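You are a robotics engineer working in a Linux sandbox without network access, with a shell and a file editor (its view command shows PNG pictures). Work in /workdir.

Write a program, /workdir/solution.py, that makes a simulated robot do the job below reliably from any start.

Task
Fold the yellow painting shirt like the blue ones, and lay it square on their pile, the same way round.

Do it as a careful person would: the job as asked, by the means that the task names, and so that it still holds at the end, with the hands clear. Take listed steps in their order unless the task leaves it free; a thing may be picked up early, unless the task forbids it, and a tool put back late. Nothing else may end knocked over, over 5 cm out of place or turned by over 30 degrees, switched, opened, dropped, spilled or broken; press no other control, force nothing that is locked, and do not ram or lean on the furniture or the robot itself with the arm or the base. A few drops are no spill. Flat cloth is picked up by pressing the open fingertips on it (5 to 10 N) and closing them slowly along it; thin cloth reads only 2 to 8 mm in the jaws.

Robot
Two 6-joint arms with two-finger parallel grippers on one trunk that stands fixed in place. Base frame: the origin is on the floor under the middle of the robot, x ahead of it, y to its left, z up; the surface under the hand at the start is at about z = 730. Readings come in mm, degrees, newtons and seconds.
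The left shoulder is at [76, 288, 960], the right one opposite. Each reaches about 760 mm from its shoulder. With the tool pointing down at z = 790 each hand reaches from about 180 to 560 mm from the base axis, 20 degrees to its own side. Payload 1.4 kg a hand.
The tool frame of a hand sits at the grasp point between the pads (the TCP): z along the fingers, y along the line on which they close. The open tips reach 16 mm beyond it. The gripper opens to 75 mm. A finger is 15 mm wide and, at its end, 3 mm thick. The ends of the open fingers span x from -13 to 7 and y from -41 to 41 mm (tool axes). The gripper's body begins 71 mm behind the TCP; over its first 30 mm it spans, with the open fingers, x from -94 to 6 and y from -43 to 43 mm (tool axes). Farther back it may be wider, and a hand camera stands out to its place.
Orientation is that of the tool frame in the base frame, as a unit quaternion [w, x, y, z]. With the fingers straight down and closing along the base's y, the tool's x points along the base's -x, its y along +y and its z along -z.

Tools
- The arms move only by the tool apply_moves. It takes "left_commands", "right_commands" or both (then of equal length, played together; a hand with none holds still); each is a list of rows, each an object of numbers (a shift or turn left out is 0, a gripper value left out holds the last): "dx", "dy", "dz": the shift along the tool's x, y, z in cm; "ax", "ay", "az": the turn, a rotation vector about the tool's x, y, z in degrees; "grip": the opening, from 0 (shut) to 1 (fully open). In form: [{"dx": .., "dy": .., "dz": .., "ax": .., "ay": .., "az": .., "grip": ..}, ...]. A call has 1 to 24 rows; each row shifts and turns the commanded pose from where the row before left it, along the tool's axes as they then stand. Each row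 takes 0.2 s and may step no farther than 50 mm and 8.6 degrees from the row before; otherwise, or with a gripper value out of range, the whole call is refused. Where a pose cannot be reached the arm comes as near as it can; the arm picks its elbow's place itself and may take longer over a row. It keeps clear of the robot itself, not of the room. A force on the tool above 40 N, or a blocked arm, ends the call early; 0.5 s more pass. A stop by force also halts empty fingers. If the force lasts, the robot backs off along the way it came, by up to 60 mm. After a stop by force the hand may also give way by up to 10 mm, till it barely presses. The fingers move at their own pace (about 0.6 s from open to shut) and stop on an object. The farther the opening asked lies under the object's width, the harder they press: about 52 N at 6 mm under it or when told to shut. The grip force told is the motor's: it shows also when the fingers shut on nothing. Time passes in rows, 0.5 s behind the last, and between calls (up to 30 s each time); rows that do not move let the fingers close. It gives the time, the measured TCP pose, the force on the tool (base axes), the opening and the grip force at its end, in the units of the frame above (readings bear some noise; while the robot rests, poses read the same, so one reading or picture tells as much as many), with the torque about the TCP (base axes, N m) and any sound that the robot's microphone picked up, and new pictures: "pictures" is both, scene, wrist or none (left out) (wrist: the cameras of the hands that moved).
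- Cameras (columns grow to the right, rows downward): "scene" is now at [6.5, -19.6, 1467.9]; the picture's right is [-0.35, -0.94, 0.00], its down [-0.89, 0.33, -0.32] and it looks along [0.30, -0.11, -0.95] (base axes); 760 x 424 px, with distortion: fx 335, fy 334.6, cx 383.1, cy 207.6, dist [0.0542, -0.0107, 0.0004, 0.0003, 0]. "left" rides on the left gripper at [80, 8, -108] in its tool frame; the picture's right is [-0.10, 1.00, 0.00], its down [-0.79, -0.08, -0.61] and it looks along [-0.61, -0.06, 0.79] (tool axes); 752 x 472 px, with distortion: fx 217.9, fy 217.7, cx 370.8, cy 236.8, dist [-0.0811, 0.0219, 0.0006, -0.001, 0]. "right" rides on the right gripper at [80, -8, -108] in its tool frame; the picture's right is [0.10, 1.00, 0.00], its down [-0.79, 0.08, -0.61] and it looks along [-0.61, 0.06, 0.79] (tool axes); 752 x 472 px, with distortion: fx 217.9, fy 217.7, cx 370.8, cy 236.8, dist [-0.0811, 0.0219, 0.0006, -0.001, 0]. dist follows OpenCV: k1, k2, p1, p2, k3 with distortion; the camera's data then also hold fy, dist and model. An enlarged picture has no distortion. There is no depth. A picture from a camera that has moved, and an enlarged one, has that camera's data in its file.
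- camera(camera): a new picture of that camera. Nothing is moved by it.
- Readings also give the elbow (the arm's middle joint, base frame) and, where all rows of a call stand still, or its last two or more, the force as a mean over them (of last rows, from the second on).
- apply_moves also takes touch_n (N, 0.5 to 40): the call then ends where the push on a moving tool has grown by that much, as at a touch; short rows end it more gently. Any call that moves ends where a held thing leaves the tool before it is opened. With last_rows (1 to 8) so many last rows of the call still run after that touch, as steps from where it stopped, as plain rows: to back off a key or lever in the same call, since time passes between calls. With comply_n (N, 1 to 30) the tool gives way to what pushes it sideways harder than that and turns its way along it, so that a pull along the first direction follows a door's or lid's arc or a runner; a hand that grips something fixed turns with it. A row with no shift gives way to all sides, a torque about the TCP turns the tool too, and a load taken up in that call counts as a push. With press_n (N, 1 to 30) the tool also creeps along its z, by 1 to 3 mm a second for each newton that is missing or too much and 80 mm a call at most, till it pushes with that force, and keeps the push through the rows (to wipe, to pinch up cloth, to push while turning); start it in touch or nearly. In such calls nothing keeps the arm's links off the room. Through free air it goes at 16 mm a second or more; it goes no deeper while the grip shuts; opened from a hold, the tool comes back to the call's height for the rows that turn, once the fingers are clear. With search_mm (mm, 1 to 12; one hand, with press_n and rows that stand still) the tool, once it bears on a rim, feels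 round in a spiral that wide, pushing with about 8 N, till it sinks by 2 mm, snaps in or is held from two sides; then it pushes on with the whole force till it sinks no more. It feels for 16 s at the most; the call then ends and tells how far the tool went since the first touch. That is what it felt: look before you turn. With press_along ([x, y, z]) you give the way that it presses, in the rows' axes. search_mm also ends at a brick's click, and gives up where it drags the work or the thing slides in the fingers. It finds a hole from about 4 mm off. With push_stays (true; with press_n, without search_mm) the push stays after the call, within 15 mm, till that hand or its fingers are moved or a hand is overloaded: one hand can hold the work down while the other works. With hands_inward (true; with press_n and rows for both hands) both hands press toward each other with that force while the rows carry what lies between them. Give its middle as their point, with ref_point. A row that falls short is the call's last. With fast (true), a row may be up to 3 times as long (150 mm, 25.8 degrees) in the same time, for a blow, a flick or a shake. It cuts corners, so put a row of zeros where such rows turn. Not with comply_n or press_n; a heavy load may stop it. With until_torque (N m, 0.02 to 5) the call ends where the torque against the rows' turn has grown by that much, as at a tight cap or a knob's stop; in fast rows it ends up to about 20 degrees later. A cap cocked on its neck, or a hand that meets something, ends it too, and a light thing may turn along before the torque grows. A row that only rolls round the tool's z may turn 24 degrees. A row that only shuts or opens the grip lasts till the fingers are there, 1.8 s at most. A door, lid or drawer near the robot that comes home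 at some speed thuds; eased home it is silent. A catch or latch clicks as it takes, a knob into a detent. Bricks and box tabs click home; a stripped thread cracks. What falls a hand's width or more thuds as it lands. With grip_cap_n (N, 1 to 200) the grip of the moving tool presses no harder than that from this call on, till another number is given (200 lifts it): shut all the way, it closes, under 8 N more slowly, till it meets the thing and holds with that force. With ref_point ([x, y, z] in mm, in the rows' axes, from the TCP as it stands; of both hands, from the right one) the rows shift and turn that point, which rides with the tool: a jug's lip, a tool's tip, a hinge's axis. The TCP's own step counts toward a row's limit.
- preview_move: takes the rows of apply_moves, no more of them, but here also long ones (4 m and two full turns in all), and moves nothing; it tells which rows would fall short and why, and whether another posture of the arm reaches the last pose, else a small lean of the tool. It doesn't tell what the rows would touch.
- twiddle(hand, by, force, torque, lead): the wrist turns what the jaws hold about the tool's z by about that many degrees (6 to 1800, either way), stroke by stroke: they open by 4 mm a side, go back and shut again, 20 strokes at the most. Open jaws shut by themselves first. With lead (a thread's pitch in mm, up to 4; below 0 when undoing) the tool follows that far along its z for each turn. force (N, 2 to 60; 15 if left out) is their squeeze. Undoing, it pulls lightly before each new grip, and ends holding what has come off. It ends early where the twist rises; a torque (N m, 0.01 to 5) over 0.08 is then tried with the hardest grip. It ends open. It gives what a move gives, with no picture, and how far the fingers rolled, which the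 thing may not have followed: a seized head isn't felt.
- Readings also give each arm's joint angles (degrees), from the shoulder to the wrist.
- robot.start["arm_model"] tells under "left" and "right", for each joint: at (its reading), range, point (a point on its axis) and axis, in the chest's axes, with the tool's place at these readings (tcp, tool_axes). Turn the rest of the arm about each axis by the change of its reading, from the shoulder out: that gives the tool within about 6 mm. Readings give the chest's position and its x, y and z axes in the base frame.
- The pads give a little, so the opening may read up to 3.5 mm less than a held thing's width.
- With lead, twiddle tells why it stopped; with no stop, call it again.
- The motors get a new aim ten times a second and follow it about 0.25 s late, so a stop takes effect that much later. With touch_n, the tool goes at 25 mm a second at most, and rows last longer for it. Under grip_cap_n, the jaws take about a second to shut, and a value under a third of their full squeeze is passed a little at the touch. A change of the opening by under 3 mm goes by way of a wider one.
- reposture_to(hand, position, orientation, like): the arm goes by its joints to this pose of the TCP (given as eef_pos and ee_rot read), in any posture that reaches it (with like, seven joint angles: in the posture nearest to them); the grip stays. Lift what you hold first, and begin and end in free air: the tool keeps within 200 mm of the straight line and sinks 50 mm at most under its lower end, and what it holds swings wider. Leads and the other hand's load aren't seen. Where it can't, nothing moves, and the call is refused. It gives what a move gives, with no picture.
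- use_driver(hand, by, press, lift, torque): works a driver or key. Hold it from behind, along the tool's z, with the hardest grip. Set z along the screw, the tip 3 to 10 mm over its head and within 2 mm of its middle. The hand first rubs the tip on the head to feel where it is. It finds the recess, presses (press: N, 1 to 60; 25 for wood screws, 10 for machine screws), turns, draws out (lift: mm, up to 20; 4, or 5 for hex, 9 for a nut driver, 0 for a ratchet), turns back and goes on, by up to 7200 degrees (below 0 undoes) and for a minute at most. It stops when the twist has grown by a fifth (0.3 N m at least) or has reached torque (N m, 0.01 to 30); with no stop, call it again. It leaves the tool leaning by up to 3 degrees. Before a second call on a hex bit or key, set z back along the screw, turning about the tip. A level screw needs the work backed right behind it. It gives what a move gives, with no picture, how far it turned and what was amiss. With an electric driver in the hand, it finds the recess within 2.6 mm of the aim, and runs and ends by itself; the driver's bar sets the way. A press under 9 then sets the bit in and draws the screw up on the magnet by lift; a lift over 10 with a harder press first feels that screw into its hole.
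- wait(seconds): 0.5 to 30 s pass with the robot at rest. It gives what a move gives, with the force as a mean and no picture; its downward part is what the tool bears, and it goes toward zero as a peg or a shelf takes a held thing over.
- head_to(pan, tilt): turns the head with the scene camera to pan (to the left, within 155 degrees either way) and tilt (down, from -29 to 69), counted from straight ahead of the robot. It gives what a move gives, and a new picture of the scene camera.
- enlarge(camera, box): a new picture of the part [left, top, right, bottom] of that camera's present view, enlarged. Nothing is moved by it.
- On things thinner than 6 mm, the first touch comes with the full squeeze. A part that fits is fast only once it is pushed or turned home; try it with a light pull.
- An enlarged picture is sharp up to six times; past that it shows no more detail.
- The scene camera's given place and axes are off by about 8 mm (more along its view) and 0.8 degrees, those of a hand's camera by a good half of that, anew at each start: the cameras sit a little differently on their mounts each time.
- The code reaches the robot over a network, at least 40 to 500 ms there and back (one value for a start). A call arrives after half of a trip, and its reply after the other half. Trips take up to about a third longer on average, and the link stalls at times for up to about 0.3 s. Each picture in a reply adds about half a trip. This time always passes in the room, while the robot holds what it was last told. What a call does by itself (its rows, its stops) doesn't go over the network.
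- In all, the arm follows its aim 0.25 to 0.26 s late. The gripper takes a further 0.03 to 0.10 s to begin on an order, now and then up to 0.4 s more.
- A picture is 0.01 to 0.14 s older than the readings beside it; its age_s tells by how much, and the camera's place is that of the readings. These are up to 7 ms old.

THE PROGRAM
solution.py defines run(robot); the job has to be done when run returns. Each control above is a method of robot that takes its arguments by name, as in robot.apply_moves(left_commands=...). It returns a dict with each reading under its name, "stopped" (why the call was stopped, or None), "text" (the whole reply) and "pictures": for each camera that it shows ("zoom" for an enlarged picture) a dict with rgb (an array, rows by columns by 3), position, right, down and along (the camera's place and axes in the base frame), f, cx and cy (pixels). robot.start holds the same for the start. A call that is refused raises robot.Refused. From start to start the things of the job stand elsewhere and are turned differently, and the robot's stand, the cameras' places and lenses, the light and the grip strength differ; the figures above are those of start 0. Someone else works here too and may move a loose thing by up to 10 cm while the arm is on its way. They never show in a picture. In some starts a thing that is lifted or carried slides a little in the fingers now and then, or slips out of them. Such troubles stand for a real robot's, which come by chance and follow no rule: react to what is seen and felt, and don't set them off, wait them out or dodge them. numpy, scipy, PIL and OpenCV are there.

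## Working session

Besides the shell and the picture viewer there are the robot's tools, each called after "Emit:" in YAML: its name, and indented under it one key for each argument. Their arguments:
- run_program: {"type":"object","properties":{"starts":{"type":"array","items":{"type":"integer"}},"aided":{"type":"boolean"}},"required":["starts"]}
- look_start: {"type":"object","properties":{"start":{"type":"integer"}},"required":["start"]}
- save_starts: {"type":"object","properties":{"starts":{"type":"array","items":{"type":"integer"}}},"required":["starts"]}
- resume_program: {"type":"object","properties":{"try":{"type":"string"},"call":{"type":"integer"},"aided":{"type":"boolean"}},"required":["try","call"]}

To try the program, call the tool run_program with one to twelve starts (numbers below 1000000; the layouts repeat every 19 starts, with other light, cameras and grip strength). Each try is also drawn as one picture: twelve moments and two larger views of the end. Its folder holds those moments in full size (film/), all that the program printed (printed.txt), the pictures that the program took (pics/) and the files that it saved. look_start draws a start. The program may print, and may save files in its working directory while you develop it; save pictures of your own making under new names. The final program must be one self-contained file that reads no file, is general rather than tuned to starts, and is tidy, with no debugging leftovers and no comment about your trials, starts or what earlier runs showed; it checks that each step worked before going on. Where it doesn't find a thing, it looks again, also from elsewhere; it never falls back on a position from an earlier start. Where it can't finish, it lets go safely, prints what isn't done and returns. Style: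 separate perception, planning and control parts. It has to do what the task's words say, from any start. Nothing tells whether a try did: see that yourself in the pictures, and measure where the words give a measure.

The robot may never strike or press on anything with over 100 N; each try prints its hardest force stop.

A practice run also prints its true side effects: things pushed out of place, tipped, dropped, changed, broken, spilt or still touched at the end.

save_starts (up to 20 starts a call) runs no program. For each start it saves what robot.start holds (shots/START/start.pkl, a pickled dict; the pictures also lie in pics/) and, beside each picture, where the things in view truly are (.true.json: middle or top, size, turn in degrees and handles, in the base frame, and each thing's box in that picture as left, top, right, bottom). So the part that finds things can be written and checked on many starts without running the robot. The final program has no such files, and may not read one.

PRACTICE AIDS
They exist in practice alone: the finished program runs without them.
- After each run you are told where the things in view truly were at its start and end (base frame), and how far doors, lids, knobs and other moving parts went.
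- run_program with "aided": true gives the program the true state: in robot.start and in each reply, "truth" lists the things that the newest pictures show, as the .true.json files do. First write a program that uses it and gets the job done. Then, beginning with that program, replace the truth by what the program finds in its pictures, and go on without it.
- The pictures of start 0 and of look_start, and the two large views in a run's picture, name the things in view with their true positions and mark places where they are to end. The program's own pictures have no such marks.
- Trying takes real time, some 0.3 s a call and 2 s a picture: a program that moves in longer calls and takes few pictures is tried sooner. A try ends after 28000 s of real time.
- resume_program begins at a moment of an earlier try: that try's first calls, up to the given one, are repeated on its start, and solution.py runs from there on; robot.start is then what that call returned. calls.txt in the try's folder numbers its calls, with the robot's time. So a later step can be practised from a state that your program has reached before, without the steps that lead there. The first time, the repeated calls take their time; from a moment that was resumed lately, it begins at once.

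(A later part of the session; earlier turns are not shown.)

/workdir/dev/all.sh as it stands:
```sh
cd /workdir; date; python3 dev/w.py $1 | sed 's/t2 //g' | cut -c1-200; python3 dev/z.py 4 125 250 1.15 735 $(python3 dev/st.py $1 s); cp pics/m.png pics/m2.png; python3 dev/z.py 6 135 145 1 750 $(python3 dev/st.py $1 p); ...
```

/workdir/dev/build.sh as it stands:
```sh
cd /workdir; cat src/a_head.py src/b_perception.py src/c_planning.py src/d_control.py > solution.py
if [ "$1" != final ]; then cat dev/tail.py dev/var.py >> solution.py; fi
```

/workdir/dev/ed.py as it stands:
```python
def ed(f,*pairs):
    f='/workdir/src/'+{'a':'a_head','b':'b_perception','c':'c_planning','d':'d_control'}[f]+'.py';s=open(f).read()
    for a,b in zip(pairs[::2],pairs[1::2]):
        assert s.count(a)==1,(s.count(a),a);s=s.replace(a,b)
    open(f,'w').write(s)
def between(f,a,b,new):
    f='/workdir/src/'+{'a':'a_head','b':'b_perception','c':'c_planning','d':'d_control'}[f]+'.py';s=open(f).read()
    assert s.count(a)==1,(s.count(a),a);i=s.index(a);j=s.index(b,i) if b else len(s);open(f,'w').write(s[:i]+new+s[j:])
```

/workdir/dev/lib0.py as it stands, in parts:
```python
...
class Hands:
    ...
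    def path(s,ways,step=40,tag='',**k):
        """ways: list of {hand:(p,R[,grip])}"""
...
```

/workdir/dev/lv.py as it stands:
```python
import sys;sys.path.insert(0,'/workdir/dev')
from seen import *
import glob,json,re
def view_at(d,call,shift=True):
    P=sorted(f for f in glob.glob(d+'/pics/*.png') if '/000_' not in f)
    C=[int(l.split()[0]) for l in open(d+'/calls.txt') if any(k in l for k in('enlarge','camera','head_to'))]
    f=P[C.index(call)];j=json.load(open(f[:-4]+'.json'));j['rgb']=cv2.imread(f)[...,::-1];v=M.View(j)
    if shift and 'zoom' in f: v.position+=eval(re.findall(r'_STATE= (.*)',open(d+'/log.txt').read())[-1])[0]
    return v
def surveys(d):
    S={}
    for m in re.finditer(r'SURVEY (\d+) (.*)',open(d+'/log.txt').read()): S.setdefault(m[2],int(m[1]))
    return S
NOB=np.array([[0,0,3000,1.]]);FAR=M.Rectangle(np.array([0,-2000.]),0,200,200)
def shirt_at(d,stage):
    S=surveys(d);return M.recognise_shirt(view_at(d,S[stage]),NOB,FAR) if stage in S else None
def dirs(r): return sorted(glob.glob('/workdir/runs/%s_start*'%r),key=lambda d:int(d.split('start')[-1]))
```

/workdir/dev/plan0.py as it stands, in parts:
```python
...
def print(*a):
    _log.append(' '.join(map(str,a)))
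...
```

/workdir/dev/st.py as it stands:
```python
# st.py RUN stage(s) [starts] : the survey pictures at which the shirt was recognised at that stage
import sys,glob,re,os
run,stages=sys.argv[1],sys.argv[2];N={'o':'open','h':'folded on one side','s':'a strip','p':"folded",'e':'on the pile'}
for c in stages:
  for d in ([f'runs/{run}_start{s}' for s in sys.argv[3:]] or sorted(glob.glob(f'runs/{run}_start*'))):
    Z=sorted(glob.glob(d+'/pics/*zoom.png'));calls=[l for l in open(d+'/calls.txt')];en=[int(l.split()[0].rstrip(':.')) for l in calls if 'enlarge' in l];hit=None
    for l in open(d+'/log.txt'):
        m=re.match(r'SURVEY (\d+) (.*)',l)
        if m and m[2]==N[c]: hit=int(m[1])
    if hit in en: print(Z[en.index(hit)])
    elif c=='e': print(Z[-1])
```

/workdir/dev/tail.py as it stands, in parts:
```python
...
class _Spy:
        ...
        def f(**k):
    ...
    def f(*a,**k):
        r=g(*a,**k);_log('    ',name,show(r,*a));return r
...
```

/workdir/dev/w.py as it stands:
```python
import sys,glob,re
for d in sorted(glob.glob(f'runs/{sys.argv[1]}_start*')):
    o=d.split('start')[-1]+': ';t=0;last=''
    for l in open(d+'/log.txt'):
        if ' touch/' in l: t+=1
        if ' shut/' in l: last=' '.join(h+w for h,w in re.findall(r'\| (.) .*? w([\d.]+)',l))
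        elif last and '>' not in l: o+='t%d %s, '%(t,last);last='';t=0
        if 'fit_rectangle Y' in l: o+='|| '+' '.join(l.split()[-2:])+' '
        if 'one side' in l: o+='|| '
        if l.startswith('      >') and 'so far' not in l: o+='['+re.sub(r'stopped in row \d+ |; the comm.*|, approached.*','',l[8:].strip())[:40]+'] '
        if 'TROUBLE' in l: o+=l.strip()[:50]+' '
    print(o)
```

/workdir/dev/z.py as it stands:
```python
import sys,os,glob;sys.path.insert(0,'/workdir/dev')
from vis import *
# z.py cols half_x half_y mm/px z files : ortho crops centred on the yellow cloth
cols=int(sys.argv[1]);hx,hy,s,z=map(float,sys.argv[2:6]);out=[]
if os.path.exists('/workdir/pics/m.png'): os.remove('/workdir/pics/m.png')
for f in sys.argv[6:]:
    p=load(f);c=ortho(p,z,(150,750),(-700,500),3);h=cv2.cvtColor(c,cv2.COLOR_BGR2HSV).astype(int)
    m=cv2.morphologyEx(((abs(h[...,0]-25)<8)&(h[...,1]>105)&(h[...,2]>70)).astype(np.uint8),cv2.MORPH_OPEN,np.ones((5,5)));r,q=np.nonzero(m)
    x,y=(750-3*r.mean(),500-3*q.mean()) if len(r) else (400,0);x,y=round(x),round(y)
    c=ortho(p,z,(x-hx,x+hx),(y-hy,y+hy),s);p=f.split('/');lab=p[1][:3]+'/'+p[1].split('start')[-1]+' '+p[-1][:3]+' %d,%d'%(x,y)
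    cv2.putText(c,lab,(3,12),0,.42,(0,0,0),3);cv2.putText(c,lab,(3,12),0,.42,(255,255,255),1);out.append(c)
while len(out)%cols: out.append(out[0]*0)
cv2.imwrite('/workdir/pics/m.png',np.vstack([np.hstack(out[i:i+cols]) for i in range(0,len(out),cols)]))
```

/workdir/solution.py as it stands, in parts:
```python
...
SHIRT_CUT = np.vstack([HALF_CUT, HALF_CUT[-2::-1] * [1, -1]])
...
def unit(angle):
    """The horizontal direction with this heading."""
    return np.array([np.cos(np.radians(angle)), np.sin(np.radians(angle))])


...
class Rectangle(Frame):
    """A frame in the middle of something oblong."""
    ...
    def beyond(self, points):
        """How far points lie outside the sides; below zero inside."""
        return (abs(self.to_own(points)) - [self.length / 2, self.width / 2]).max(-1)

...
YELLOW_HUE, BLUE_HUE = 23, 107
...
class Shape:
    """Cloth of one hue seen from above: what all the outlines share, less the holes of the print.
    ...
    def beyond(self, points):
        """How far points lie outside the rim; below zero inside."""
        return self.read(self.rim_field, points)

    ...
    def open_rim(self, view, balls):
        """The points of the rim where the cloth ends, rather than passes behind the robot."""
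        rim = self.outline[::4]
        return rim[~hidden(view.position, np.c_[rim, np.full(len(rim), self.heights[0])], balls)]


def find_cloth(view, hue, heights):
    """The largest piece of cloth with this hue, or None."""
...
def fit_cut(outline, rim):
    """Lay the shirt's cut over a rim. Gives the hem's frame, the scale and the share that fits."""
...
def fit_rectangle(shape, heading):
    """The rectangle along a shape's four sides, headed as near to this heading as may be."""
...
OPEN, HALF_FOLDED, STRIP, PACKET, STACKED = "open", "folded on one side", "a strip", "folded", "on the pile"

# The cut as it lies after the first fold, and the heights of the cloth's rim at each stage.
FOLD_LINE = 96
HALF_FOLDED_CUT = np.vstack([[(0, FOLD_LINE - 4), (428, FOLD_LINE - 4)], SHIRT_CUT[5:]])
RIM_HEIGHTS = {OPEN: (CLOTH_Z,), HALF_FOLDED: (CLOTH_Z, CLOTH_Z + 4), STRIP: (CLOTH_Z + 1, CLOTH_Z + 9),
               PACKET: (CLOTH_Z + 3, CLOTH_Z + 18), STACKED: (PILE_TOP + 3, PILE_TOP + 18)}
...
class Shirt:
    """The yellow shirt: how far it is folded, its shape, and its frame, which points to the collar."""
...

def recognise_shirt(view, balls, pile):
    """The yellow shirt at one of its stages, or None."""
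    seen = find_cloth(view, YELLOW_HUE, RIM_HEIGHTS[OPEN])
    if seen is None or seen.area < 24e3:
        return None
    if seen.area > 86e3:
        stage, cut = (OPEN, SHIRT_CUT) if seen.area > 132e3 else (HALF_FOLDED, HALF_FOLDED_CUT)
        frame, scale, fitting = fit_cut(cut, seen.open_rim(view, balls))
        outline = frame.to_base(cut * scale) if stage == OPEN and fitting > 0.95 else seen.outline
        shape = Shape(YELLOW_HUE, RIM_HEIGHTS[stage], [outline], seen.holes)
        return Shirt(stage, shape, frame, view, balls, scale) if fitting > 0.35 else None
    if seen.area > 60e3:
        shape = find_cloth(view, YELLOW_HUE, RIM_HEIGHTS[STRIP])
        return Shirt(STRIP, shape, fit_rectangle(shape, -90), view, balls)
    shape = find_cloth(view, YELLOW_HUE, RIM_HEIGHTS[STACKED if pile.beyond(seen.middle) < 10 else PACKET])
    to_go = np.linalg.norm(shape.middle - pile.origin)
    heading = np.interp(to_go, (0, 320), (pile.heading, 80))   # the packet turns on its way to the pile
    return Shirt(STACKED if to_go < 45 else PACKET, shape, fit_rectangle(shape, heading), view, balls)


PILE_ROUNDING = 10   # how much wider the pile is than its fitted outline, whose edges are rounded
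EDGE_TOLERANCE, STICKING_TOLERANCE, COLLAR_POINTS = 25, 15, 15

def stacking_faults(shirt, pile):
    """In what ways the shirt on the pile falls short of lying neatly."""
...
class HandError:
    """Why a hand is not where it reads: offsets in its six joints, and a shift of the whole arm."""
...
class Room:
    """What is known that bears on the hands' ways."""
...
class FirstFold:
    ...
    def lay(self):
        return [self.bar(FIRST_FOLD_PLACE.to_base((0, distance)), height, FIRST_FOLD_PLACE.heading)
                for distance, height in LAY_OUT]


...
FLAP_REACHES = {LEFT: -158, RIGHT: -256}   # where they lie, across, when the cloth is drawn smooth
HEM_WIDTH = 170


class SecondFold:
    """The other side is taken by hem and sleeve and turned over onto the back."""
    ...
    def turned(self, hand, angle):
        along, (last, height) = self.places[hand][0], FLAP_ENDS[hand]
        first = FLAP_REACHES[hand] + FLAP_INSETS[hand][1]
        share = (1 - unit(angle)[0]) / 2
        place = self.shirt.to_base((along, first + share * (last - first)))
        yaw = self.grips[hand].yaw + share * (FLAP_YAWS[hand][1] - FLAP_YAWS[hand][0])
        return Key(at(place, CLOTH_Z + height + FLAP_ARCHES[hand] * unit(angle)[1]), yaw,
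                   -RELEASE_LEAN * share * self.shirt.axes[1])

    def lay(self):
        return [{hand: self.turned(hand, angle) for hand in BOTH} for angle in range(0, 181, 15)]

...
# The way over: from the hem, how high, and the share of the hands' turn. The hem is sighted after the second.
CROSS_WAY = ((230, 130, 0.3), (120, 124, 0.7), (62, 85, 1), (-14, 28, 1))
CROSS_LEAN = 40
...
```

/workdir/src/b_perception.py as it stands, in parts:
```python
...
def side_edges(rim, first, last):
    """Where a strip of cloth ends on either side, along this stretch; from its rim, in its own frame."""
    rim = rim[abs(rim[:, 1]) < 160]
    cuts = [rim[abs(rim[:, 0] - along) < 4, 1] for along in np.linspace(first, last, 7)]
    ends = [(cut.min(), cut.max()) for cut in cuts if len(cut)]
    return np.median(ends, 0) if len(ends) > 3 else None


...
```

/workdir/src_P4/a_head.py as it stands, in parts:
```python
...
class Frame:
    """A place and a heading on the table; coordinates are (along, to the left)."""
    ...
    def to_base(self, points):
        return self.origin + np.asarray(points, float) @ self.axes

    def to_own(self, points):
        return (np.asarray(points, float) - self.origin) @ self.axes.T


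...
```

Emit:
run_program:
  starts: [301,302,303,307,308,309,310,311,312,313,314,319]

```text
start 301: the program ran to its end; ended at 188 s after 95 calls; force stops 0; side effects: none; picture: runs/030_start301/film.png
truly, at the start (base frame, mm): yellow painting shirt middle [502.0, 52.0, 732.0], its own corners (two of the hem, then the upper outer ends) [[302.0, 255.0, 732.0], [246.0, -73.0, 732.0], [572.0, -216.0, 732.0], [658.0, 281.0, 733.0]], the middle of its top edge [702.0, 17.0, 732.0], 100% lying open; folded painting shirt middle [408.0, -383.0, 761.0], turned -89.0 degrees; folded painting shirt middle [406.0, -380.0, 740.0], turned -91.0 degrees
truly, at the end (base frame, mm): yellow painting shirt middle [398.0, -378.0, 784.0], its own corners (two of the hem, then the upper outer ends) [[477.0, -355.0, 781.0], [474.0, -404.0, 781.0], [443.0, -331.0, 785.0], [428.0, -341.0, 781.0]], the middle of its top edge [510.0, -395.0, 773.0], 28% lying open; folded painting shirt middle [407.0, -383.0, 761.0], turned -89.0 degrees; folded painting shirt middle [406.0, -380.0, 740.0], turned -92.0 degrees
truly, parts that move: door lever turns from 0 (shut) to 40 (open) degrees: -0 at the start, -0 to -0 on the way, -0 at the end
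Done: the shirt lies folded on the pile.

start 302: the program ran to its end; ended at 181 s after 95 calls; force stops 0; side effects: none; picture: runs/030_start302/film.png
truly, at the start (base frame, mm): yellow painting shirt middle [460.0, 155.0, 732.0], its own corners (two of the hem, then the upper outer ends) [[240.0, 336.0, 732.0], [219.0, 4.0, 732.0], [559.0, -104.0, 733.0], [591.0, 400.0, 733.0]], the middle of its top edge [663.0, 143.0, 732.0], 100% lying open; folded painting shirt middle [358.0, -333.0, 761.0], turned -89.0 degrees; folded painting shirt middle [356.0, -330.0, 740.0], turned -91.0 degrees
truly, at the end (base frame, mm): yellow painting shirt middle [342.0, -334.0, 783.0], its own corners (two of the hem, then the upper outer ends) [[413.0, -314.0, 780.0], [427.0, -338.0, 781.0], [375.0, -274.0, 785.0], [386.0, -371.0, 779.0]], the middle of its top edge [456.0, -323.0, 773.0], 27% lying open; folded painting shirt middle [358.0, -333.0, 761.0], turned -89.0 degrees; folded painting shirt middle [356.0, -330.0, 740.0], turned -91.0 degrees
truly, parts that move: door lever turns from 0 (shut) to 40 (open) degrees: -0 at the start, -0 to -0 on the way, -0 at the end
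Done: the shirt lies folded on the pile.

start 303: the program ran to its end; ended at 188 s after 100 calls; force stops 0; side effects: none; picture: runs/030_start303/film.png
truly, at the start (base frame, mm): yellow painting shirt middle [480.0, 33.0, 732.0], its own corners (two of the hem, then the upper outer ends) [[263.0, 219.0, 732.0], [235.0, -113.0, 732.0], [573.0, -228.0, 733.0], [616.0, 275.0, 733.0]], the middle of its top edge [682.0, 16.0, 732.0], 100% lying open; folded painting shirt middle [358.0, -433.0, 761.0], turned -89.0 degrees; folded painting shirt middle [356.0, -430.0, 740.0], turned -91.0 degrees
truly, at the end (base frame, mm): yellow painting shirt middle [349.0, -432.0, 784.0], its own corners (two of the hem, then the upper outer ends) [[433.0, -427.0, 781.0], [437.0, -444.0, 786.0], [394.0, -383.0, 790.0], [377.0, -410.0, 785.0]], the middle of its top edge [458.0, -441.0, 773.0], 26% lying open; folded painting shirt middle [357.0, -434.0, 761.0], turned -89.0 degrees; folded painting shirt middle [356.0, -430.0, 740.0], turned -91.0 degrees
truly, parts that move: door lever turns from 0 (shut) to 40 (open) degrees: -0 at the start, -0 to -0 on the way, -0 at the end
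Done: the shirt lies folded on the pile.

start 307: the program ran to its end; ended at 174 s after 90 calls; force stops 0; side effects: none; picture: runs/030_start307/film.png
truly, at the start (base frame, mm): yellow painting shirt middle [490.0, 10.0, 732.0], its own corners (two of the hem, then the upper outer ends) [[261.0, 180.0, 732.0], [256.0, -153.0, 732.0], [601.0, -244.0, 733.0], [608.0, 260.0, 733.0]], the middle of its top edge [693.0, 7.0, 732.0], 100% lying open; folded painting shirt middle [358.0, -483.0, 761.0], turned -89.0 degrees; folded painting shirt middle [356.0, -480.0, 740.0], turned -91.0 degrees
truly, at the end (base frame, mm): yellow painting shirt middle [350.0, -479.0, 784.0], its own corners (two of the hem, then the upper outer ends) [[432.0, -453.0, 781.0], [433.0, -518.0, 783.0], [401.0, -443.0, 786.0], [387.0, -488.0, 776.0]], the middle of its top edge [459.0, -491.0, 773.0], 28% lying open; door lever middle [39.0, 501.0, 1021.0], turned to -0.0 degrees (shut 0.0, open 40.0); folded painting shirt middle [358.0, -483.0, 761.0], turned -89.0 degrees; folded painting shirt middle [356.0, -480.0, 740.0], turned -91.0 degrees
truly, parts that move: door lever turns from 0 (shut) to 40 (open) degrees: -0 at the start, -0 to -0 on the way, -0 at the end
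Done: the shirt lies folded on the pile.

start 308: the program ran to its end; ended at 194 s after 95 calls; force stops 0; side effects: none; picture: runs/030_start308/film.png
truly, at the start (base frame, mm): yellow painting shirt middle [440.0, 7.0, 732.0], its own corners (two of the hem, then the upper outer ends) [[201.0, 162.0, 732.0], [217.0, -170.0, 732.0], [567.0, -239.0, 732.0], [542.0, 265.0, 733.0]], the middle of its top edge [643.0, 17.0, 732.0], 100% lying open; folded painting shirt middle [308.0, -483.0, 761.0], turned -89.0 degrees; folded painting shirt middle [306.0, -480.0, 740.0], turned -91.0 degrees
truly, at the end (base frame, mm): yellow painting shirt middle [293.0, -475.0, 784.0], its own corners (two of the hem, then the upper outer ends) [[365.0, -462.0, 780.0], [366.0, -500.0, 781.0], [351.0, -433.0, 786.0], [327.0, -489.0, 779.0]], the middle of its top edge [409.0, -472.0, 773.0], 28% lying open; folded painting shirt middle [308.0, -483.0, 761.0], turned -89.0 degrees; folded painting shirt middle [306.0, -480.0, 740.0], turned -91.0 degrees
truly, parts that move: door lever turns from 0 (shut) to 40 (open) degrees: -0 at the start, -0 to -0 on the way, -0 at the end
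Done: the shirt lies folded on the pile.

start 309: the program ran to its end; ended at 198 s after 95 calls; force stops 0; side effects: none; picture: runs/030_start309/film.png
truly, at the start (base frame, mm): yellow painting shirt middle [488.0, 108.0, 732.0], its own corners (two of the hem, then the upper outer ends) [[242.0, 251.0, 732.0], [274.0, -80.0, 732.0], [626.0, -133.0, 733.0], [578.0, 370.0, 733.0]], the middle of its top edge [690.0, 127.0, 732.0], 100% lying open; folded painting shirt middle [408.0, -383.0, 761.0], turned -89.0 degrees; folded painting shirt middle [406.0, -380.0, 740.0], turned -91.0 degrees
truly, at the end (base frame, mm): yellow painting shirt middle [396.0, -380.0, 785.0], its own corners (two of the hem, then the upper outer ends) [[471.0, -356.0, 781.0], [475.0, -393.0, 779.0], [444.0, -339.0, 797.0], [379.0, -341.0, 782.0]], the middle of its top edge [511.0, -364.0, 773.0], 27% lying open; folded painting shirt middle [408.0, -383.0, 761.0], turned -89.0 degrees; folded painting shirt middle [406.0, -380.0, 740.0], turned -91.0 degrees
truly, parts that move: door lever turns from 0 (shut) to 40 (open) degrees: -0 at the start, -0 to -0 on the way, -0 at the end
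Done: the shirt lies folded on the pile.

start 310: the program ran to its end; ended at 187 s after 94 calls; force stops 0; side effects: none; picture: runs/030_start310/film.png
truly, at the start (base frame, mm): yellow painting shirt middle [428.0, -54.0, 732.0], its own corners (two of the hem, then the upper outer ends) [[220.0, 141.0, 732.0], [177.0, -189.0, 732.0], [509.0, -319.0, 733.0], [574.0, 181.0, 733.0]], the middle of its top edge [629.0, -80.0, 732.0], 100% lying open; folded painting shirt middle [308.0, -483.0, 761.0], turned -89.0 degrees; folded painting shirt middle [306.0, -480.0, 740.0], turned -91.0 degrees
truly, at the end (base frame, mm): yellow painting shirt middle [291.0, -478.0, 784.0], its own corners (two of the hem, then the upper outer ends) [[369.0, -459.0, 780.0], [360.0, -501.0, 784.0], [353.0, -434.0, 792.0], [294.0, -483.0, 776.0]], the middle of its top edge [408.0, -470.0, 773.0], 27% lying open; folded painting shirt middle [308.0, -483.0, 761.0], turned -89.0 degrees; folded painting shirt middle [306.0, -480.0, 740.0], turned -91.0 degrees
Done: the shirt lies folded on the pile.

start 311: the program ran to its end; ended at 198 s after 95 calls; force stops 0; side effects: none; picture: runs/030_start311/film.png
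truly, at the start (base frame, mm): yellow painting shirt middle [420.0, 84.0, 732.0], its own corners (two of the hem, then the upper outer ends) [[179.0, 237.0, 732.0], [199.0, -96.0, 732.0], [549.0, -161.0, 733.0], [520.0, 343.0, 733.0]], the middle of its top edge [623.0, 96.0, 732.0], 100% lying open; folded painting shirt middle [358.0, -383.0, 761.0], turned -89.0 degrees; folded painting shirt middle [356.0, -380.0, 740.0], turned -91.0 degrees
truly, at the end (base frame, mm): yellow painting shirt middle [345.0, -385.0, 784.0], its own corners (two of the hem, then the upper outer ends) [[422.0, -345.0, 783.0], [426.0, -412.0, 782.0], [400.0, -340.0, 792.0], [367.0, -417.0, 780.0]], the middle of its top edge [458.0, -377.0, 773.0], 28% lying open; folded painting shirt middle [357.0, -384.0, 761.0], turned -89.0 degrees; folded painting shirt middle [356.0, -380.0, 740.0], turned -91.0 degrees
truly, parts that move: door lever turns from 0 (shut) to 40 (open) degrees: -0 at the start, -0 to -0 on the way, -0 at the end
Done: the shirt lies folded on the pile.

start 312: the program ran to its end; ended at 191 s after 95 calls; force stops 0; side effects: none; picture: runs/030_start312/film.png
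truly, at the start (base frame, mm): yellow painting shirt middle [461.0, 57.0, 732.0], its own corners (two of the hem, then the upper outer ends) [[225.0, 217.0, 732.0], [235.0, -116.0, 732.0], [583.0, -192.0, 733.0], [568.0, 313.0, 733.0]], the middle of its top edge [664.0, 63.0, 732.0], 100% lying open; folded painting shirt middle [358.0, -383.0, 761.0], turned -89.0 degrees; folded painting shirt middle [356.0, -380.0, 740.0], turned -91.0 degrees
truly, at the end (base frame, mm): yellow painting shirt middle [346.0, -385.0, 785.0], its own corners (two of the hem, then the upper outer ends) [[428.0, -369.0, 783.0], [434.0, -401.0, 781.0], [397.0, -346.0, 795.0], [339.0, -340.0, 781.0]], the middle of its top edge [456.0, -385.0, 774.0], 27% lying open; folded painting shirt middle [358.0, -383.0, 761.0], turned -89.0 degrees; folded painting shirt middle [356.0, -380.0, 740.0], turned -91.0 degrees
truly, parts that move: door lever turns from 0 (shut) to 40 (open) degrees: -0 at the start, -0 to -0 on the way, -0 at the end
Done: the shirt lies folded on the pile.

start 313: the program ran to its end; ended at 184 s after 88 calls; force stops 0; side effects: none; picture: runs/030_start313/film.png
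truly, at the start (base frame, mm): yellow painting shirt middle [418.0, 93.0, 732.0], its own corners (two of the hem, then the upper outer ends) [[198.0, 274.0, 732.0], [177.0, -58.0, 732.0], [517.0, -166.0, 733.0], [548.0, 338.0, 733.0]], the middle of its top edge [621.0, 81.0, 732.0], 100% lying open; folded painting shirt middle [308.0, -383.0, 761.0], turned -89.0 degrees; folded painting shirt middle [306.0, -380.0, 740.0], turned -91.0 degrees
truly, at the end (base frame, mm): yellow painting shirt middle [294.0, -384.0, 784.0], its own corners (two of the hem, then the upper outer ends) [[378.0, -362.0, 781.0], [382.0, -396.0, 786.0], [346.0, -348.0, 790.0], [324.0, -410.0, 781.0]], the middle of its top edge [399.0, -372.0, 773.0], 27% lying open; folded painting shirt middle [308.0, -383.0, 761.0], turned -89.0 degrees; folded painting shirt middle [306.0, -380.0, 740.0], turned -91.0 degrees
truly, parts that move: door lever turns from 0 (shut) to 40 (open) degrees: -0 at the start, -0 to -0 on the way, -0 at the end
Done: the shirt lies folded on the pile.

start 314: the program ran to its end; ended at 206 s after 95 calls; force stops 0; side effects: none; picture: runs/030_start314/film.png
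truly, at the start (base frame, mm): yellow painting shirt middle [447.0, 97.0, 732.0], its own corners (two of the hem, then the upper outer ends) [[247.0, 300.0, 732.0], [191.0, -29.0, 732.0], [518.0, -171.0, 733.0], [602.0, 327.0, 733.0]], the middle of its top edge [647.0, 63.0, 732.0], 100% lying open; folded painting shirt middle [358.0, -333.0, 761.0], turned -89.0 degrees; folded painting shirt middle [356.0, -330.0, 740.0], turned -91.0 degrees
truly, at the end (base frame, mm): yellow painting shirt middle [347.0, -335.0, 784.0], its own corners (two of the hem, then the upper outer ends) [[431.0, -322.0, 782.0], [434.0, -371.0, 782.0], [398.0, -294.0, 796.0], [332.0, -312.0, 780.0]], the middle of its top edge [456.0, -340.0, 773.0], 28% lying open; folded painting shirt middle [358.0, -333.0, 761.0], turned -89.0 degrees; folded painting shirt middle [356.0, -330.0, 740.0], turned -91.0 degrees
truly, parts that move: door lever turns from 0 (shut) to 40 (open) degrees: -0 at the start, -0 to -0 on the way, -0 at the end
Done: the shirt lies folded on the pile.

start 319: the program ran to its end; ended at 188 s after 89 calls; force stops 0; side effects: none; picture: runs/030_start319/film.png
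truly, at the start (base frame, mm): yellow painting shirt middle [409.0, 33.0, 732.0], its own corners (two of the hem, then the upper outer ends) [[184.0, 208.0, 732.0], [171.0, -125.0, 732.0], [514.0, -224.0, 733.0], [533.0, 280.0, 733.0]], the middle of its top edge [612.0, 25.0, 732.0], 100% lying open; folded painting shirt middle [358.0, -433.0, 761.0], turned -89.0 degrees; folded painting shirt middle [356.0, -430.0, 740.0], turned -91.0 degrees
truly, at the end (base frame, mm): yellow painting shirt middle [348.0, -432.0, 785.0], its own corners (two of the hem, then the upper outer ends) [[438.0, -411.0, 781.0], [421.0, -475.0, 785.0], [394.0, -380.0, 796.0], [314.0, -392.0, 784.0]], the middle of its top edge [467.0, -412.0, 773.0], 26% lying open; folded painting shirt middle [358.0, -433.0, 761.0], turned -89.0 degrees; folded painting shirt middle [356.0, -430.0, 740.0], turned -91.0 degrees
truly, parts that move: door lever turns from 0 (shut) to 40 (open) degrees: -0 at the start, -0 to -0 on the way, -0 at the end
Done: the shirt lies folded on the pile.
```

```bash
cd /workdir && sh dev/all.sh 030; grep -h lies_elsewhere runs/030_*/log.txt | awk '{printf "%s %s %s %s; ",$2,$5,$6,$7}'
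```

```text
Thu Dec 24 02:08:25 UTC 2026
301: l4.2 r3.3, || || l3.6 r3.6, || h-100.2 422x176 l2.7 r4.8, l5.4, || h85.0 220x179 l7.5 r7.5, || h-0.5 205x191 
302: l4.0 r3.2, || || l3.6 r3.5, || h-99.2 426x175 l1.9 r3.2, l3.9, || h81.7 219x179 l7.5 r5.1, || h3.1 211x185 
303: l4.0 r3.2, || || l3.2 r4.0, || h-100.0 423x169 l1.8 r3.6, l2.2, l5.0, || h82.3 215x177 l6.1 r6.1, || h0.0 205x182 
307: l2.9 r3.5, || || l3.2 r4.2, || h-100.1 426x179 l3.5 r3.5, || h84.1 217x188 l7.7 r7.0, || h-0.1 204x197 
308: l4.1 r2.9, || || l3.4 r3.6, || h-100.3 428x175 l2.1 r2.2, l4.3, || h82.9 224x183 l7.6 r6.6, || h1.9 208x178 
309: l3.4 r3.4, || || l4.2 r3.1, || h-100.1 419x170 l2.8 r4.2, l6.2, || h80.1 219x177 l6.7 r5.3, || h4.1 207x179 
310: l4.1 r3.7, || || l3.7 r3.7, || h-99.2 425x169 l2.8 r1.8, l4.4 r2.5, || h80.3 222x172 l7.6 r7.6, || h0.9 215x178 
311: l3.8 r3.4, || || l3.8 r3.4, || h-95.6 427x168 l2.5 r2.9, l4.5, || h78.2 219x179 l6.1 r7.9, || h0.2 207x184 
312: l4.2 r3.2, || || l4.2 r4.1, || h-98.9 424x178 l2.4 r3.6, l3.1, || h81.6 218x184 l5.4 r6.8, || h-0.9 210x187 
313: l4.3 r3.7, || || l3.7 r3.7, || h-98.7 427x176 l3.1 r2.2, || h78.1 211x183 l7.4 r6.2, || h3.5 198x187 
314: l4.3 r3.5, || || l4.3 r3.8, || h-98.6 426x173 l2.7 r3.8, l3.2, || h80.5 218x185 l7.6 r6.5, || h-3.0 205x190 
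319: l3.6 r3.6, || || l3.2 r4.2, || h-101.4 425x157 l4.8 r2.9, || h80.5 222x171 l6.5 r6.5, || h3.6 211x172 
False [0.2 1.7] ; False [-0.4 0.6] ; False [0.8 9.5] ; False [1.6 9.2] ; False [2.1 8.8] ; False [0. 2.2] ; False [2. 9.9] ; False [0.6 1.8] ; False [-0.1 1.9] ; False [1.2 8.8] ; False [-0.3 0.6] ; False [1. 9.4] ; 
```

View /workdir/pics/m.png

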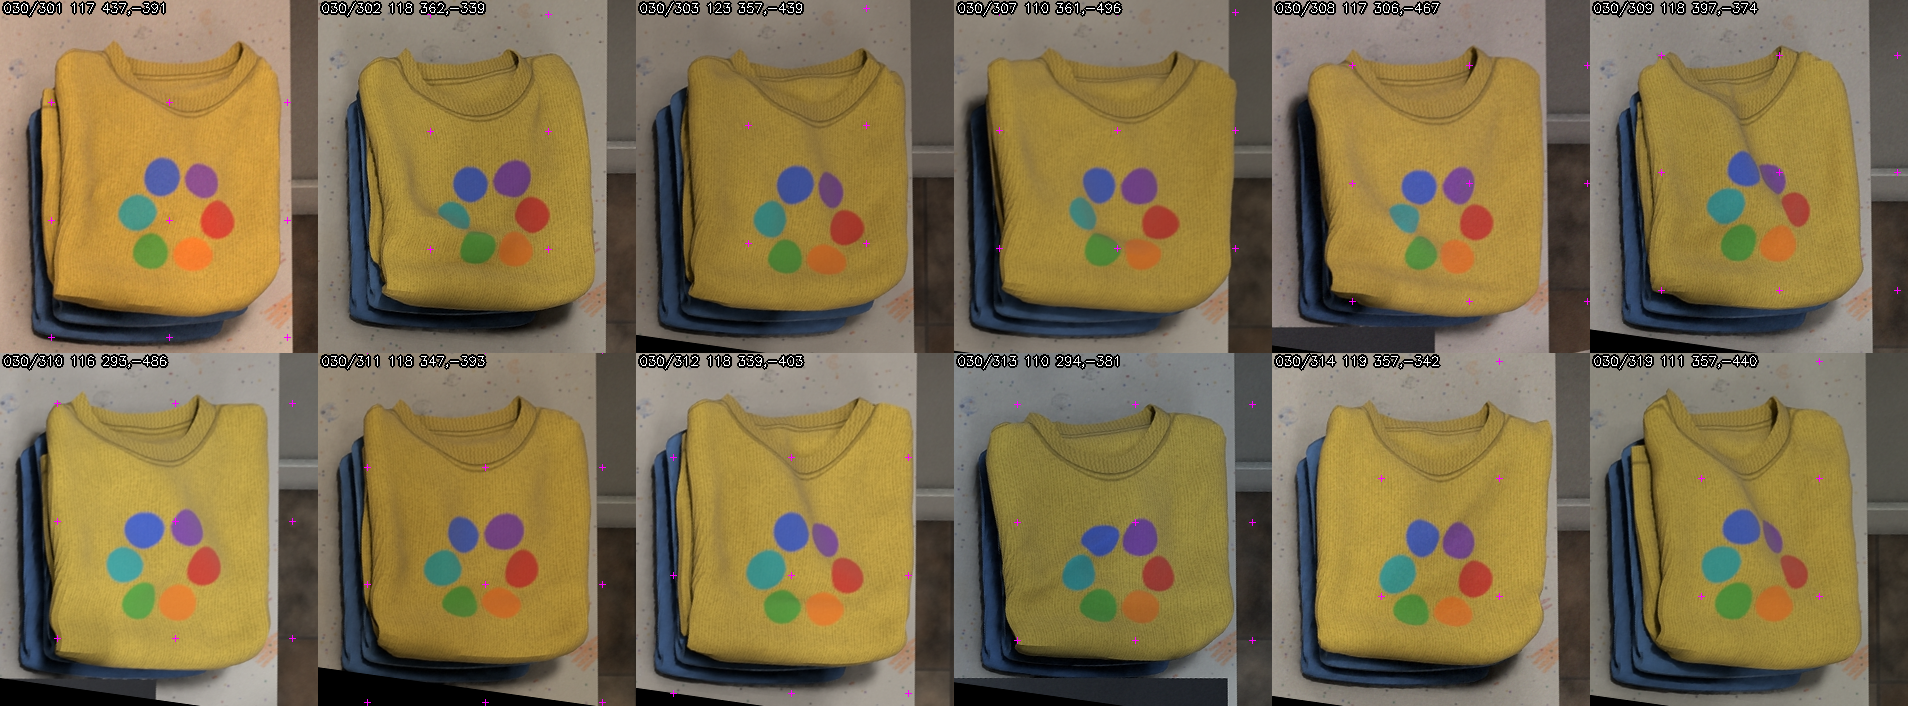

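View /workdir/pics/m1.png

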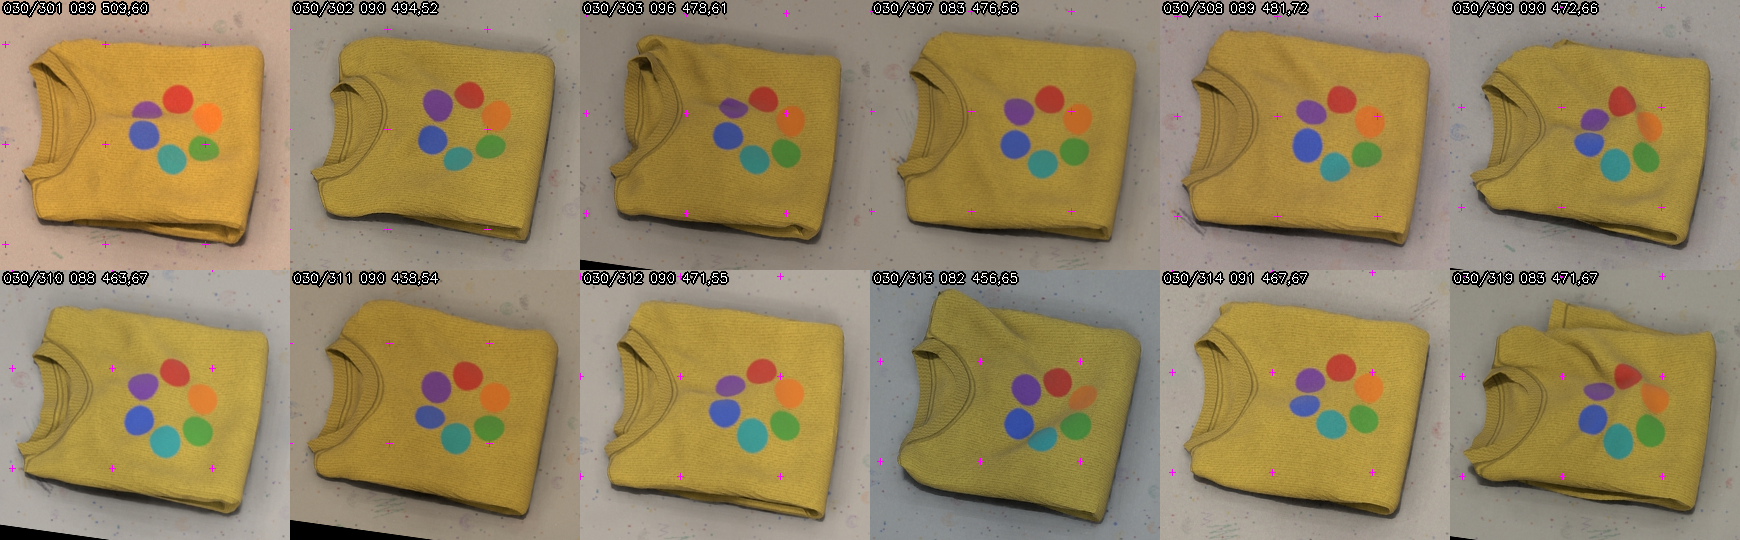

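```bash
cd /workdir && cp -r src src_P5 && cat dev/st.py | head -12; for s in 030_start319 029_start208 030_start307; do grep -h "fit_cut\|side_edges" runs/$s/log.txt | tail -9 | tr -s ' ' | tr '\n' ';'; echo; done; python3 dev/z.py 3 230 250 1.0 735 $(python3 dev/st.py 030 h | tr ' ' '\n' | grep '319\|307') $(python3 dev/st.py 029 h | tr ' ' '\n' | grep '208') $(python3 dev/st.py 030 s | tr ' ' '\n' | grep '319\|307') $(python3 dev/st.py 029 s | tr ' ' '\n' | grep '208')
```

```text
# st.py RUN stage(s) [starts] : the survey pictures at which the shirt was recognised at that stage
import sys,glob,re,os
run,stages=sys.argv[1],sys.argv[2];N={'o':'open','h':'folded on one side','s':'a strip','p':"folded",'e':'on the pile'}
for c in stages:
  for d in ([f'runs/{run}_start{s}' for s in sys.argv[3:]] or sorted(glob.glob(f'runs/{run}_start*'))):
    Z=sorted(glob.glob(d+'/pics/*zoom.png'));calls=[l for l in open(d+'/calls.txt')];en=[int(l.split()[0].rstrip(':.')) for l in calls if 'enlarge' in l];hit=None
    for l in open(d+'/log.txt'):
        m=re.match(r'SURVEY (\d+) (.*)',l)
        if m and m[2]==N[c]: hit=int(m[1])
    if hit in en: print(Z[en.index(hit)])
    elif c=='e': print(Z[-1])
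 fit_cut [169.1 45.2] h-2.2 s1.000 q1.00; fit_cut [175.3 44.7] h-2.3 s1.000 q1.00; fit_cut [540.3 250.2] h-97.2 s0.975 q0.81; side_edges [4.8 8.1]; side_edges [-110.2 76.1]; side_edges [-2.5 -0.3]; side_edges [-96.3 104.9]; side_edges [-76.7 83.5]; side_edges [-73.2 79. ];
 fit_cut [238.8 42.5] h-5.0 s0.974 q1.00; fit_cut [233. 45.4] h-5.0 s1.000 q1.00; fit_cut [233.1 45.3] h-5.0 s1.000 q1.00; fit_cut [253.4 48.7] h-5.0 s1.000 q1.00; fit_cut [541.5 248.3] h-98.0 s0.982 q0.78; side_edges [-109.2 77. ]; side_edges [-90.7 97.5]; side_edges [-57.6 78.3]; side_edges [-84.7 81.7];
 fit_cut [255.6 6.2] h-0.9 s1.000 q1.00; fit_cut [259.9 9.6] h-0.9 s1.000 q1.00; fit_cut [539.5 246.1] h-97.8 s0.987 q0.93; side_edges [-6.4 70. ]; side_edges [-111.8 73.6]; side_edges [-1. -0.5]; side_edges [-92.9 99.1]; side_edges [-82.8 92.7]; side_edges [-89.6 91.5];
```

View /workdir/pics/m.png

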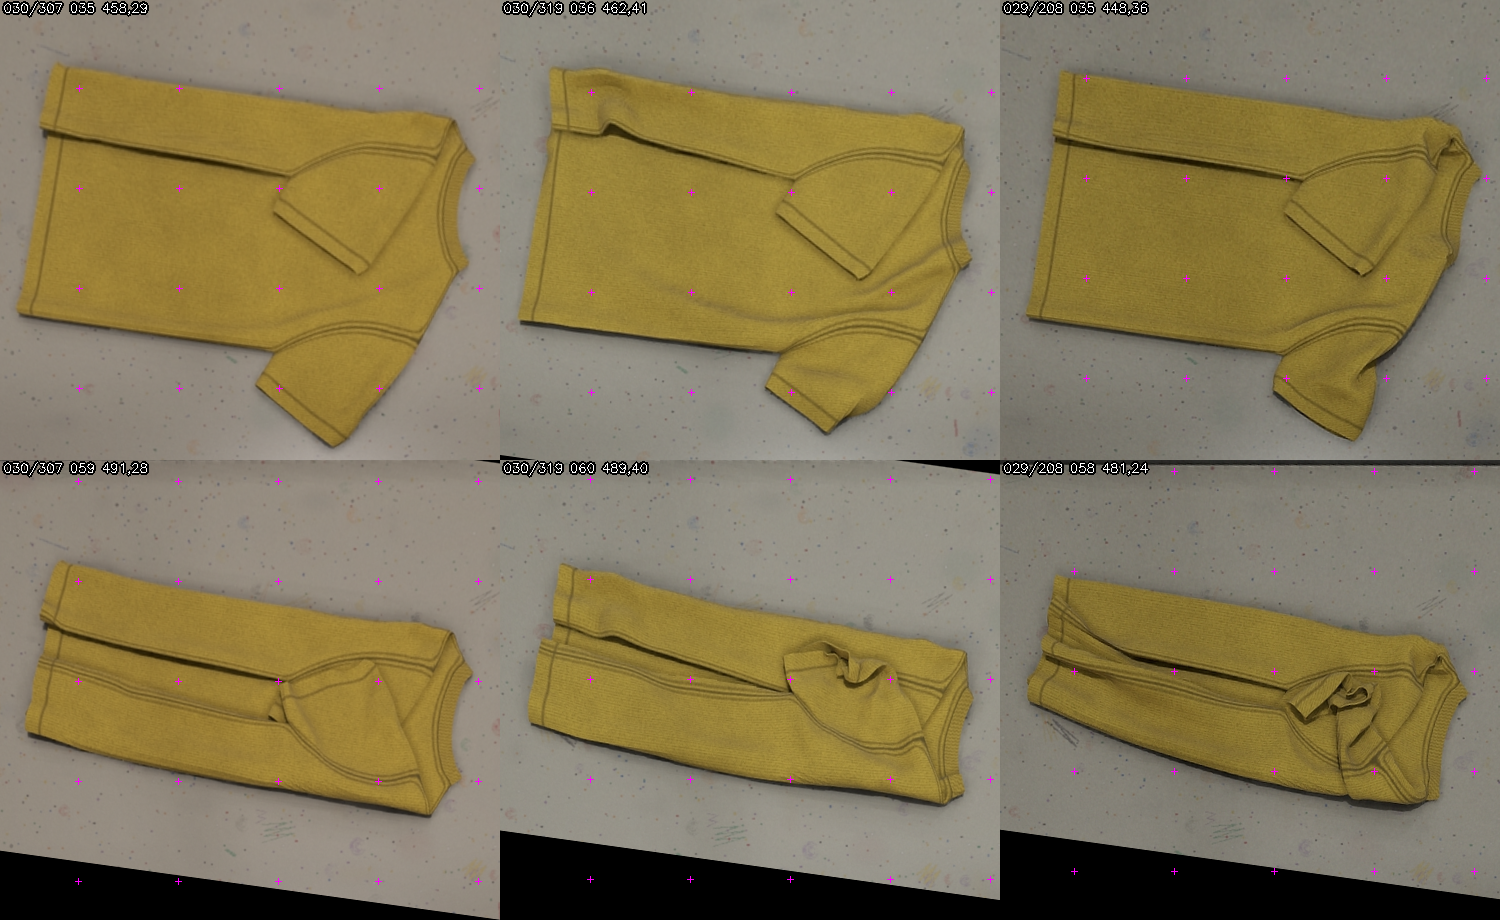

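```bash
cd /workdir && cat > dev/t11.py <<'E'
from hv import *
from multiprocessing import Pool
np.set_printoptions(precision=0,suppress=True,linewidth=200)
def one(d):
    h=shirt_at(d,M.HALF_FOLDED);rim=h.frame.to_own(h.shape.outline);tip=rim[(rim@(.15,-1)).argmax()]
    far=np.median([rim[abs(rim[:,0]-a)<4,1].max() for a in range(280,380,10)])
    sl=h.frame.to_own(np.argwhere(h.shape.grid)[:,::-1]+h.shape.corner);area=(sl[:,1]<-170).sum()/100
    s=shirt_at(d,M.STRIP);f=M.Frame(s.frame.to_base((-s.frame.length/2,0)),s.frame.heading);r=f.to_own(s.shape.outline)
    W=[np.ptp(M.side_edges(r,*k)) for k in((12,42),(170,230),(300,370))]
    return np.r_[int(d[-3:]),tip,far,area,W]
with Pool(4) as p: A=np.array(p.map(one,sum([dirs(r) for r in sys.argv[1:]],[])))
A=A[A[:,-1].argsort()];n=len(A)//3
for i in range(n): print(*[str(a.astype(int)) for a in A[i::n]])
print(A.mean(0),A.std(0));print((100*np.corrcoef(A.T)[-1]).round(), np.polyfit(A[:,2],A[:,-1],1)*100)
E
python3 dev/t11.py 028 029 030
```

```text
[ 319  320 -233   90   55  160  160  152] [ 303  323 -240   91   58  162  171  173] [ 207  341 -251   93   75  164  176  177]
[ 208  348 -242   90   58  135  166  166] [ 209  330 -250   90   72  172  176  173] [ 155  334 -251   92   74  167  176  177]
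[ 311  336 -252   92   75  166  171  167] [ 206  337 -252   89   72  168  178  173] [ 211  346 -249   90   70  158  173  177]
[ 310  340 -238   91   65  169  170  168] [ 153  332 -251   90   73  171  177  173] [ 308  342 -250   91   74  167  176  178]
[ 159  337 -257   92   80  167  174  169] [ 202  330 -249   89   70  157  174  174] [ 160  336 -249   90   72  164  179  178]
[ 161  335 -247   89   67  168  171  169] [ 156  335 -251   88   72  175  182  175] [ 301  338 -253   90   75  163  178  178]
[ 203  334 -245   93   67  165  173  169] [ 309  326 -250   95   73  145  171  175] [ 312  333 -252   93   76  165  180  179]
[ 157  335 -250   90   72  165  173  170] [ 158  335 -252   89   72  167  179  175] [ 302  340 -249   94   72  166  177  180]
[ 154  333 -244   89   64  164  170  170] [ 201  331 -246   90   68  168  178  176] [ 169  330 -249   93   69  173  176  181]
[ 314  330 -243   90   61  173  174  173] [ 205  333 -250   91   71  168  176  176] [ 307  337 -252   91   75  175  179  181]
[ 204  335 -248   88   70  174  176  173] [ 313  335 -254   91   76  165  178  176] [ 162  334 -254   91   77  172  181  183]
[ 210  324 -246   90   65  168  178  173] [ 152  333 -250   90   71  173  178  176] [ 214  331 -251   93   71  171  176  184]
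[ 225.  335. -249.   91.   71.  166.  176.  175.] [63.  6.  5.  2.  6.  8.  4.  6.]
[-11.  22. -62.  25.  59.  32.  80. 100.] [  -76. -1410.]
```

```bash
cd /workdir && python3 - <<'E'
import sys;sys.path.insert(0,'dev')
from ed import *
ed('c','''        share = (1 - unit(angle)[0]) / 2
''','''        last -= np.clip(self.places[hand][1] - first - FLAP_SLACK, 0, 25)
        share = (1 - unit(angle)[0]) / 2
''','''HEM_WIDTH = 170
''','''FLAP_SLACK = 6   # a corner that falls shorter than this is tucked under, and is not carried so far
HEM_WIDTH = 170
''','(-14, 28, 1))','(-19, 28, 1))')
between('b','def recognise_shirt','PILE_ROUNDING =','''def recognise_shirt(view, balls, pile):
    """The yellow shirt at one of its stages; None if it does not show, or has the shape of no stage."""
    seen = find_cloth(view, YELLOW_HUE, RIM_HEIGHTS[OPEN])
    stage = seen and next((stage for stage, area in LEAST_AREAS.items() if seen.area > area), None)
    if stage is None:
        return None
    if stage in CUTS:
        frame, scale, fitting = fit_cut(CUTS[stage], seen.open_rim(view, balls))
        outline = frame.to_base(SHIRT_CUT * scale) if stage == OPEN and fitting > 0.95 else seen.outline
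        shape = Shape(YELLOW_HUE, RIM_HEIGHTS[stage], [outline], seen.holes)
        return Shirt(stage, shape, frame, view, balls, scale) if fitting > 0.35 else None
    shape = find_cloth(view, YELLOW_HUE, RIM_HEIGHTS[STACKED if pile.beyond(seen.middle) < 10 else stage])
    to_go = np.linalg.norm(shape.middle - pile.origin)
    on_its_way = np.interp(to_go, (0, 320), (pile.heading, 80))   # the packet turns on its way to the pile
    frame = fit_rectangle(shape, -90 if stage == STRIP else on_its_way)
    if to_go < 45:
        return Shirt(STACKED, shape, frame, view, balls)
    misfit = abs(np.subtract(SIZES[stage], (frame.length, frame.width))).max()
    return Shirt(stage, shape, frame, view, balls) if misfit < 60 else None


''')
ed('b','''# The cut as it lies after the first fold, and the heights of the cloth's rim at each stage.
FOLD_LINE = 96
HALF_FOLDED_CUT = np.vstack([[(0, FOLD_LINE - 4), (428, FOLD_LINE - 4)], SHIRT_CUT[5:]])
''','''FOLD_LINE = 96   # from the shirt's middle line

# How the stages look: the area they cover, their outline or size, and the heights of the cloth's rim.
LEAST_AREAS = {OPEN: 132e3, HALF_FOLDED: 86e3, STRIP: 60e3, PACKET: 24e3}
CUTS = {OPEN: SHIRT_CUT, HALF_FOLDED: np.vstack([[(0, FOLD_LINE - 4), (428, FOLD_LINE - 4)], SHIRT_CUT[5:]])}
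SIZES = {STRIP: (425, 180), PACKET: (220, 185)}
''')
E
sh dev/build.sh; grep -h recognise_shirt runs/02[4-9]*/log.txt runs/030*/log.txt | python3 -c "
import sys,re,collections
D=collections.defaultdict(list)
for l in sys.stdin:
    m=re.search(r\"\('(.*)', (\d+)\",l)
    if m: D[m[1]].append(int(m[2]))
    else: D['none'].append(0)
for k,v in D.items(): print(k,len(v),min(v),max(v))"
cat > dev/t12.py <<'E'
from hv import *
for d in dirs('030')[-3:]:
    S=surveys(d);x=list(map(float,re.findall(r'-?[\d.]+',[l for l in open(d+'/log.txt') if 'fit_rectangle B' in l][-1])));P=M.Rectangle(np.array(x[:2]),*x[2:])
    for k,n in S.items():
        v=view_at(d,n);s=M.recognise_shirt(v,NOB,P);print(d[-3:],k,'->',s.stage,M.find_cloth(v,23,(732,)).area,round(s.frame.heading,1),end=' ')
        if k==M.HALF_FOLDED:
            p=M.SecondFold(s.frame,s.shape.outline,M.Room({h:M.HandError(h) for h in M.BOTH},P));print([s.frame.to_own(k.tip[:2]) for k in p.lay()[-1].values()],end='')
        if k==M.STACKED: print(M.stacking_faults(s,P),end='')
        print()
E
python3 dev/t12.py; sh dev/build.sh final; awk 'length>120{print FILENAME": "FNR": "length}' solution.py; tail -5 solution.py
```

```text
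open 336 149579 172554
folded on one side 84 109985 120127
a strip 84 67101 77910
folded 100 35216 46390
on the pile 81 34881 46186
313 open -> open 158517.0 -3.8 
313 folded on one side -> folded on one side 117174.0 -98.9 [array([ 17.3, -76. ]), array([330.4, -24. ])]
313 a strip -> a strip 78584.0 -98.7 
313 folded -> folded 42536.0 78.1 
313 on the pile -> on the pile 45356.0 3.5 []
314 open -> open 160504.0 -9.4 
314 folded on one side -> folded on one side 113474.0 -96.6 [array([ 19.3, -76. ]), array([325.3, -30.8])]
314 a strip -> a strip 77208.0 -98.6 
314 folded -> folded 44526.0 80.5 
314 on the pile -> on the pile 47593.0 -3.0 []
319 open -> open 155613.0 -2.2 
319 folded on one side -> folded on one side 113329.0 -97.2 [array([ 23.3, -76. ]), array([315.8, -40.2])]
319 a strip -> a strip 70466.0 -101.4 
319 folded -> folded 41135.0 80.4 
319 on the pile -> on the pile 45090.0 3.5 []
    try:
        undone = Job(robot).run()
    except (Trouble, robot.Refused) as trouble:
        undone = f"the shirt is not on the pile, for the hands could not go on ({trouble})"
    print("Not done: " + undone if undone else "Done: the shirt lies folded on the pile.")
```

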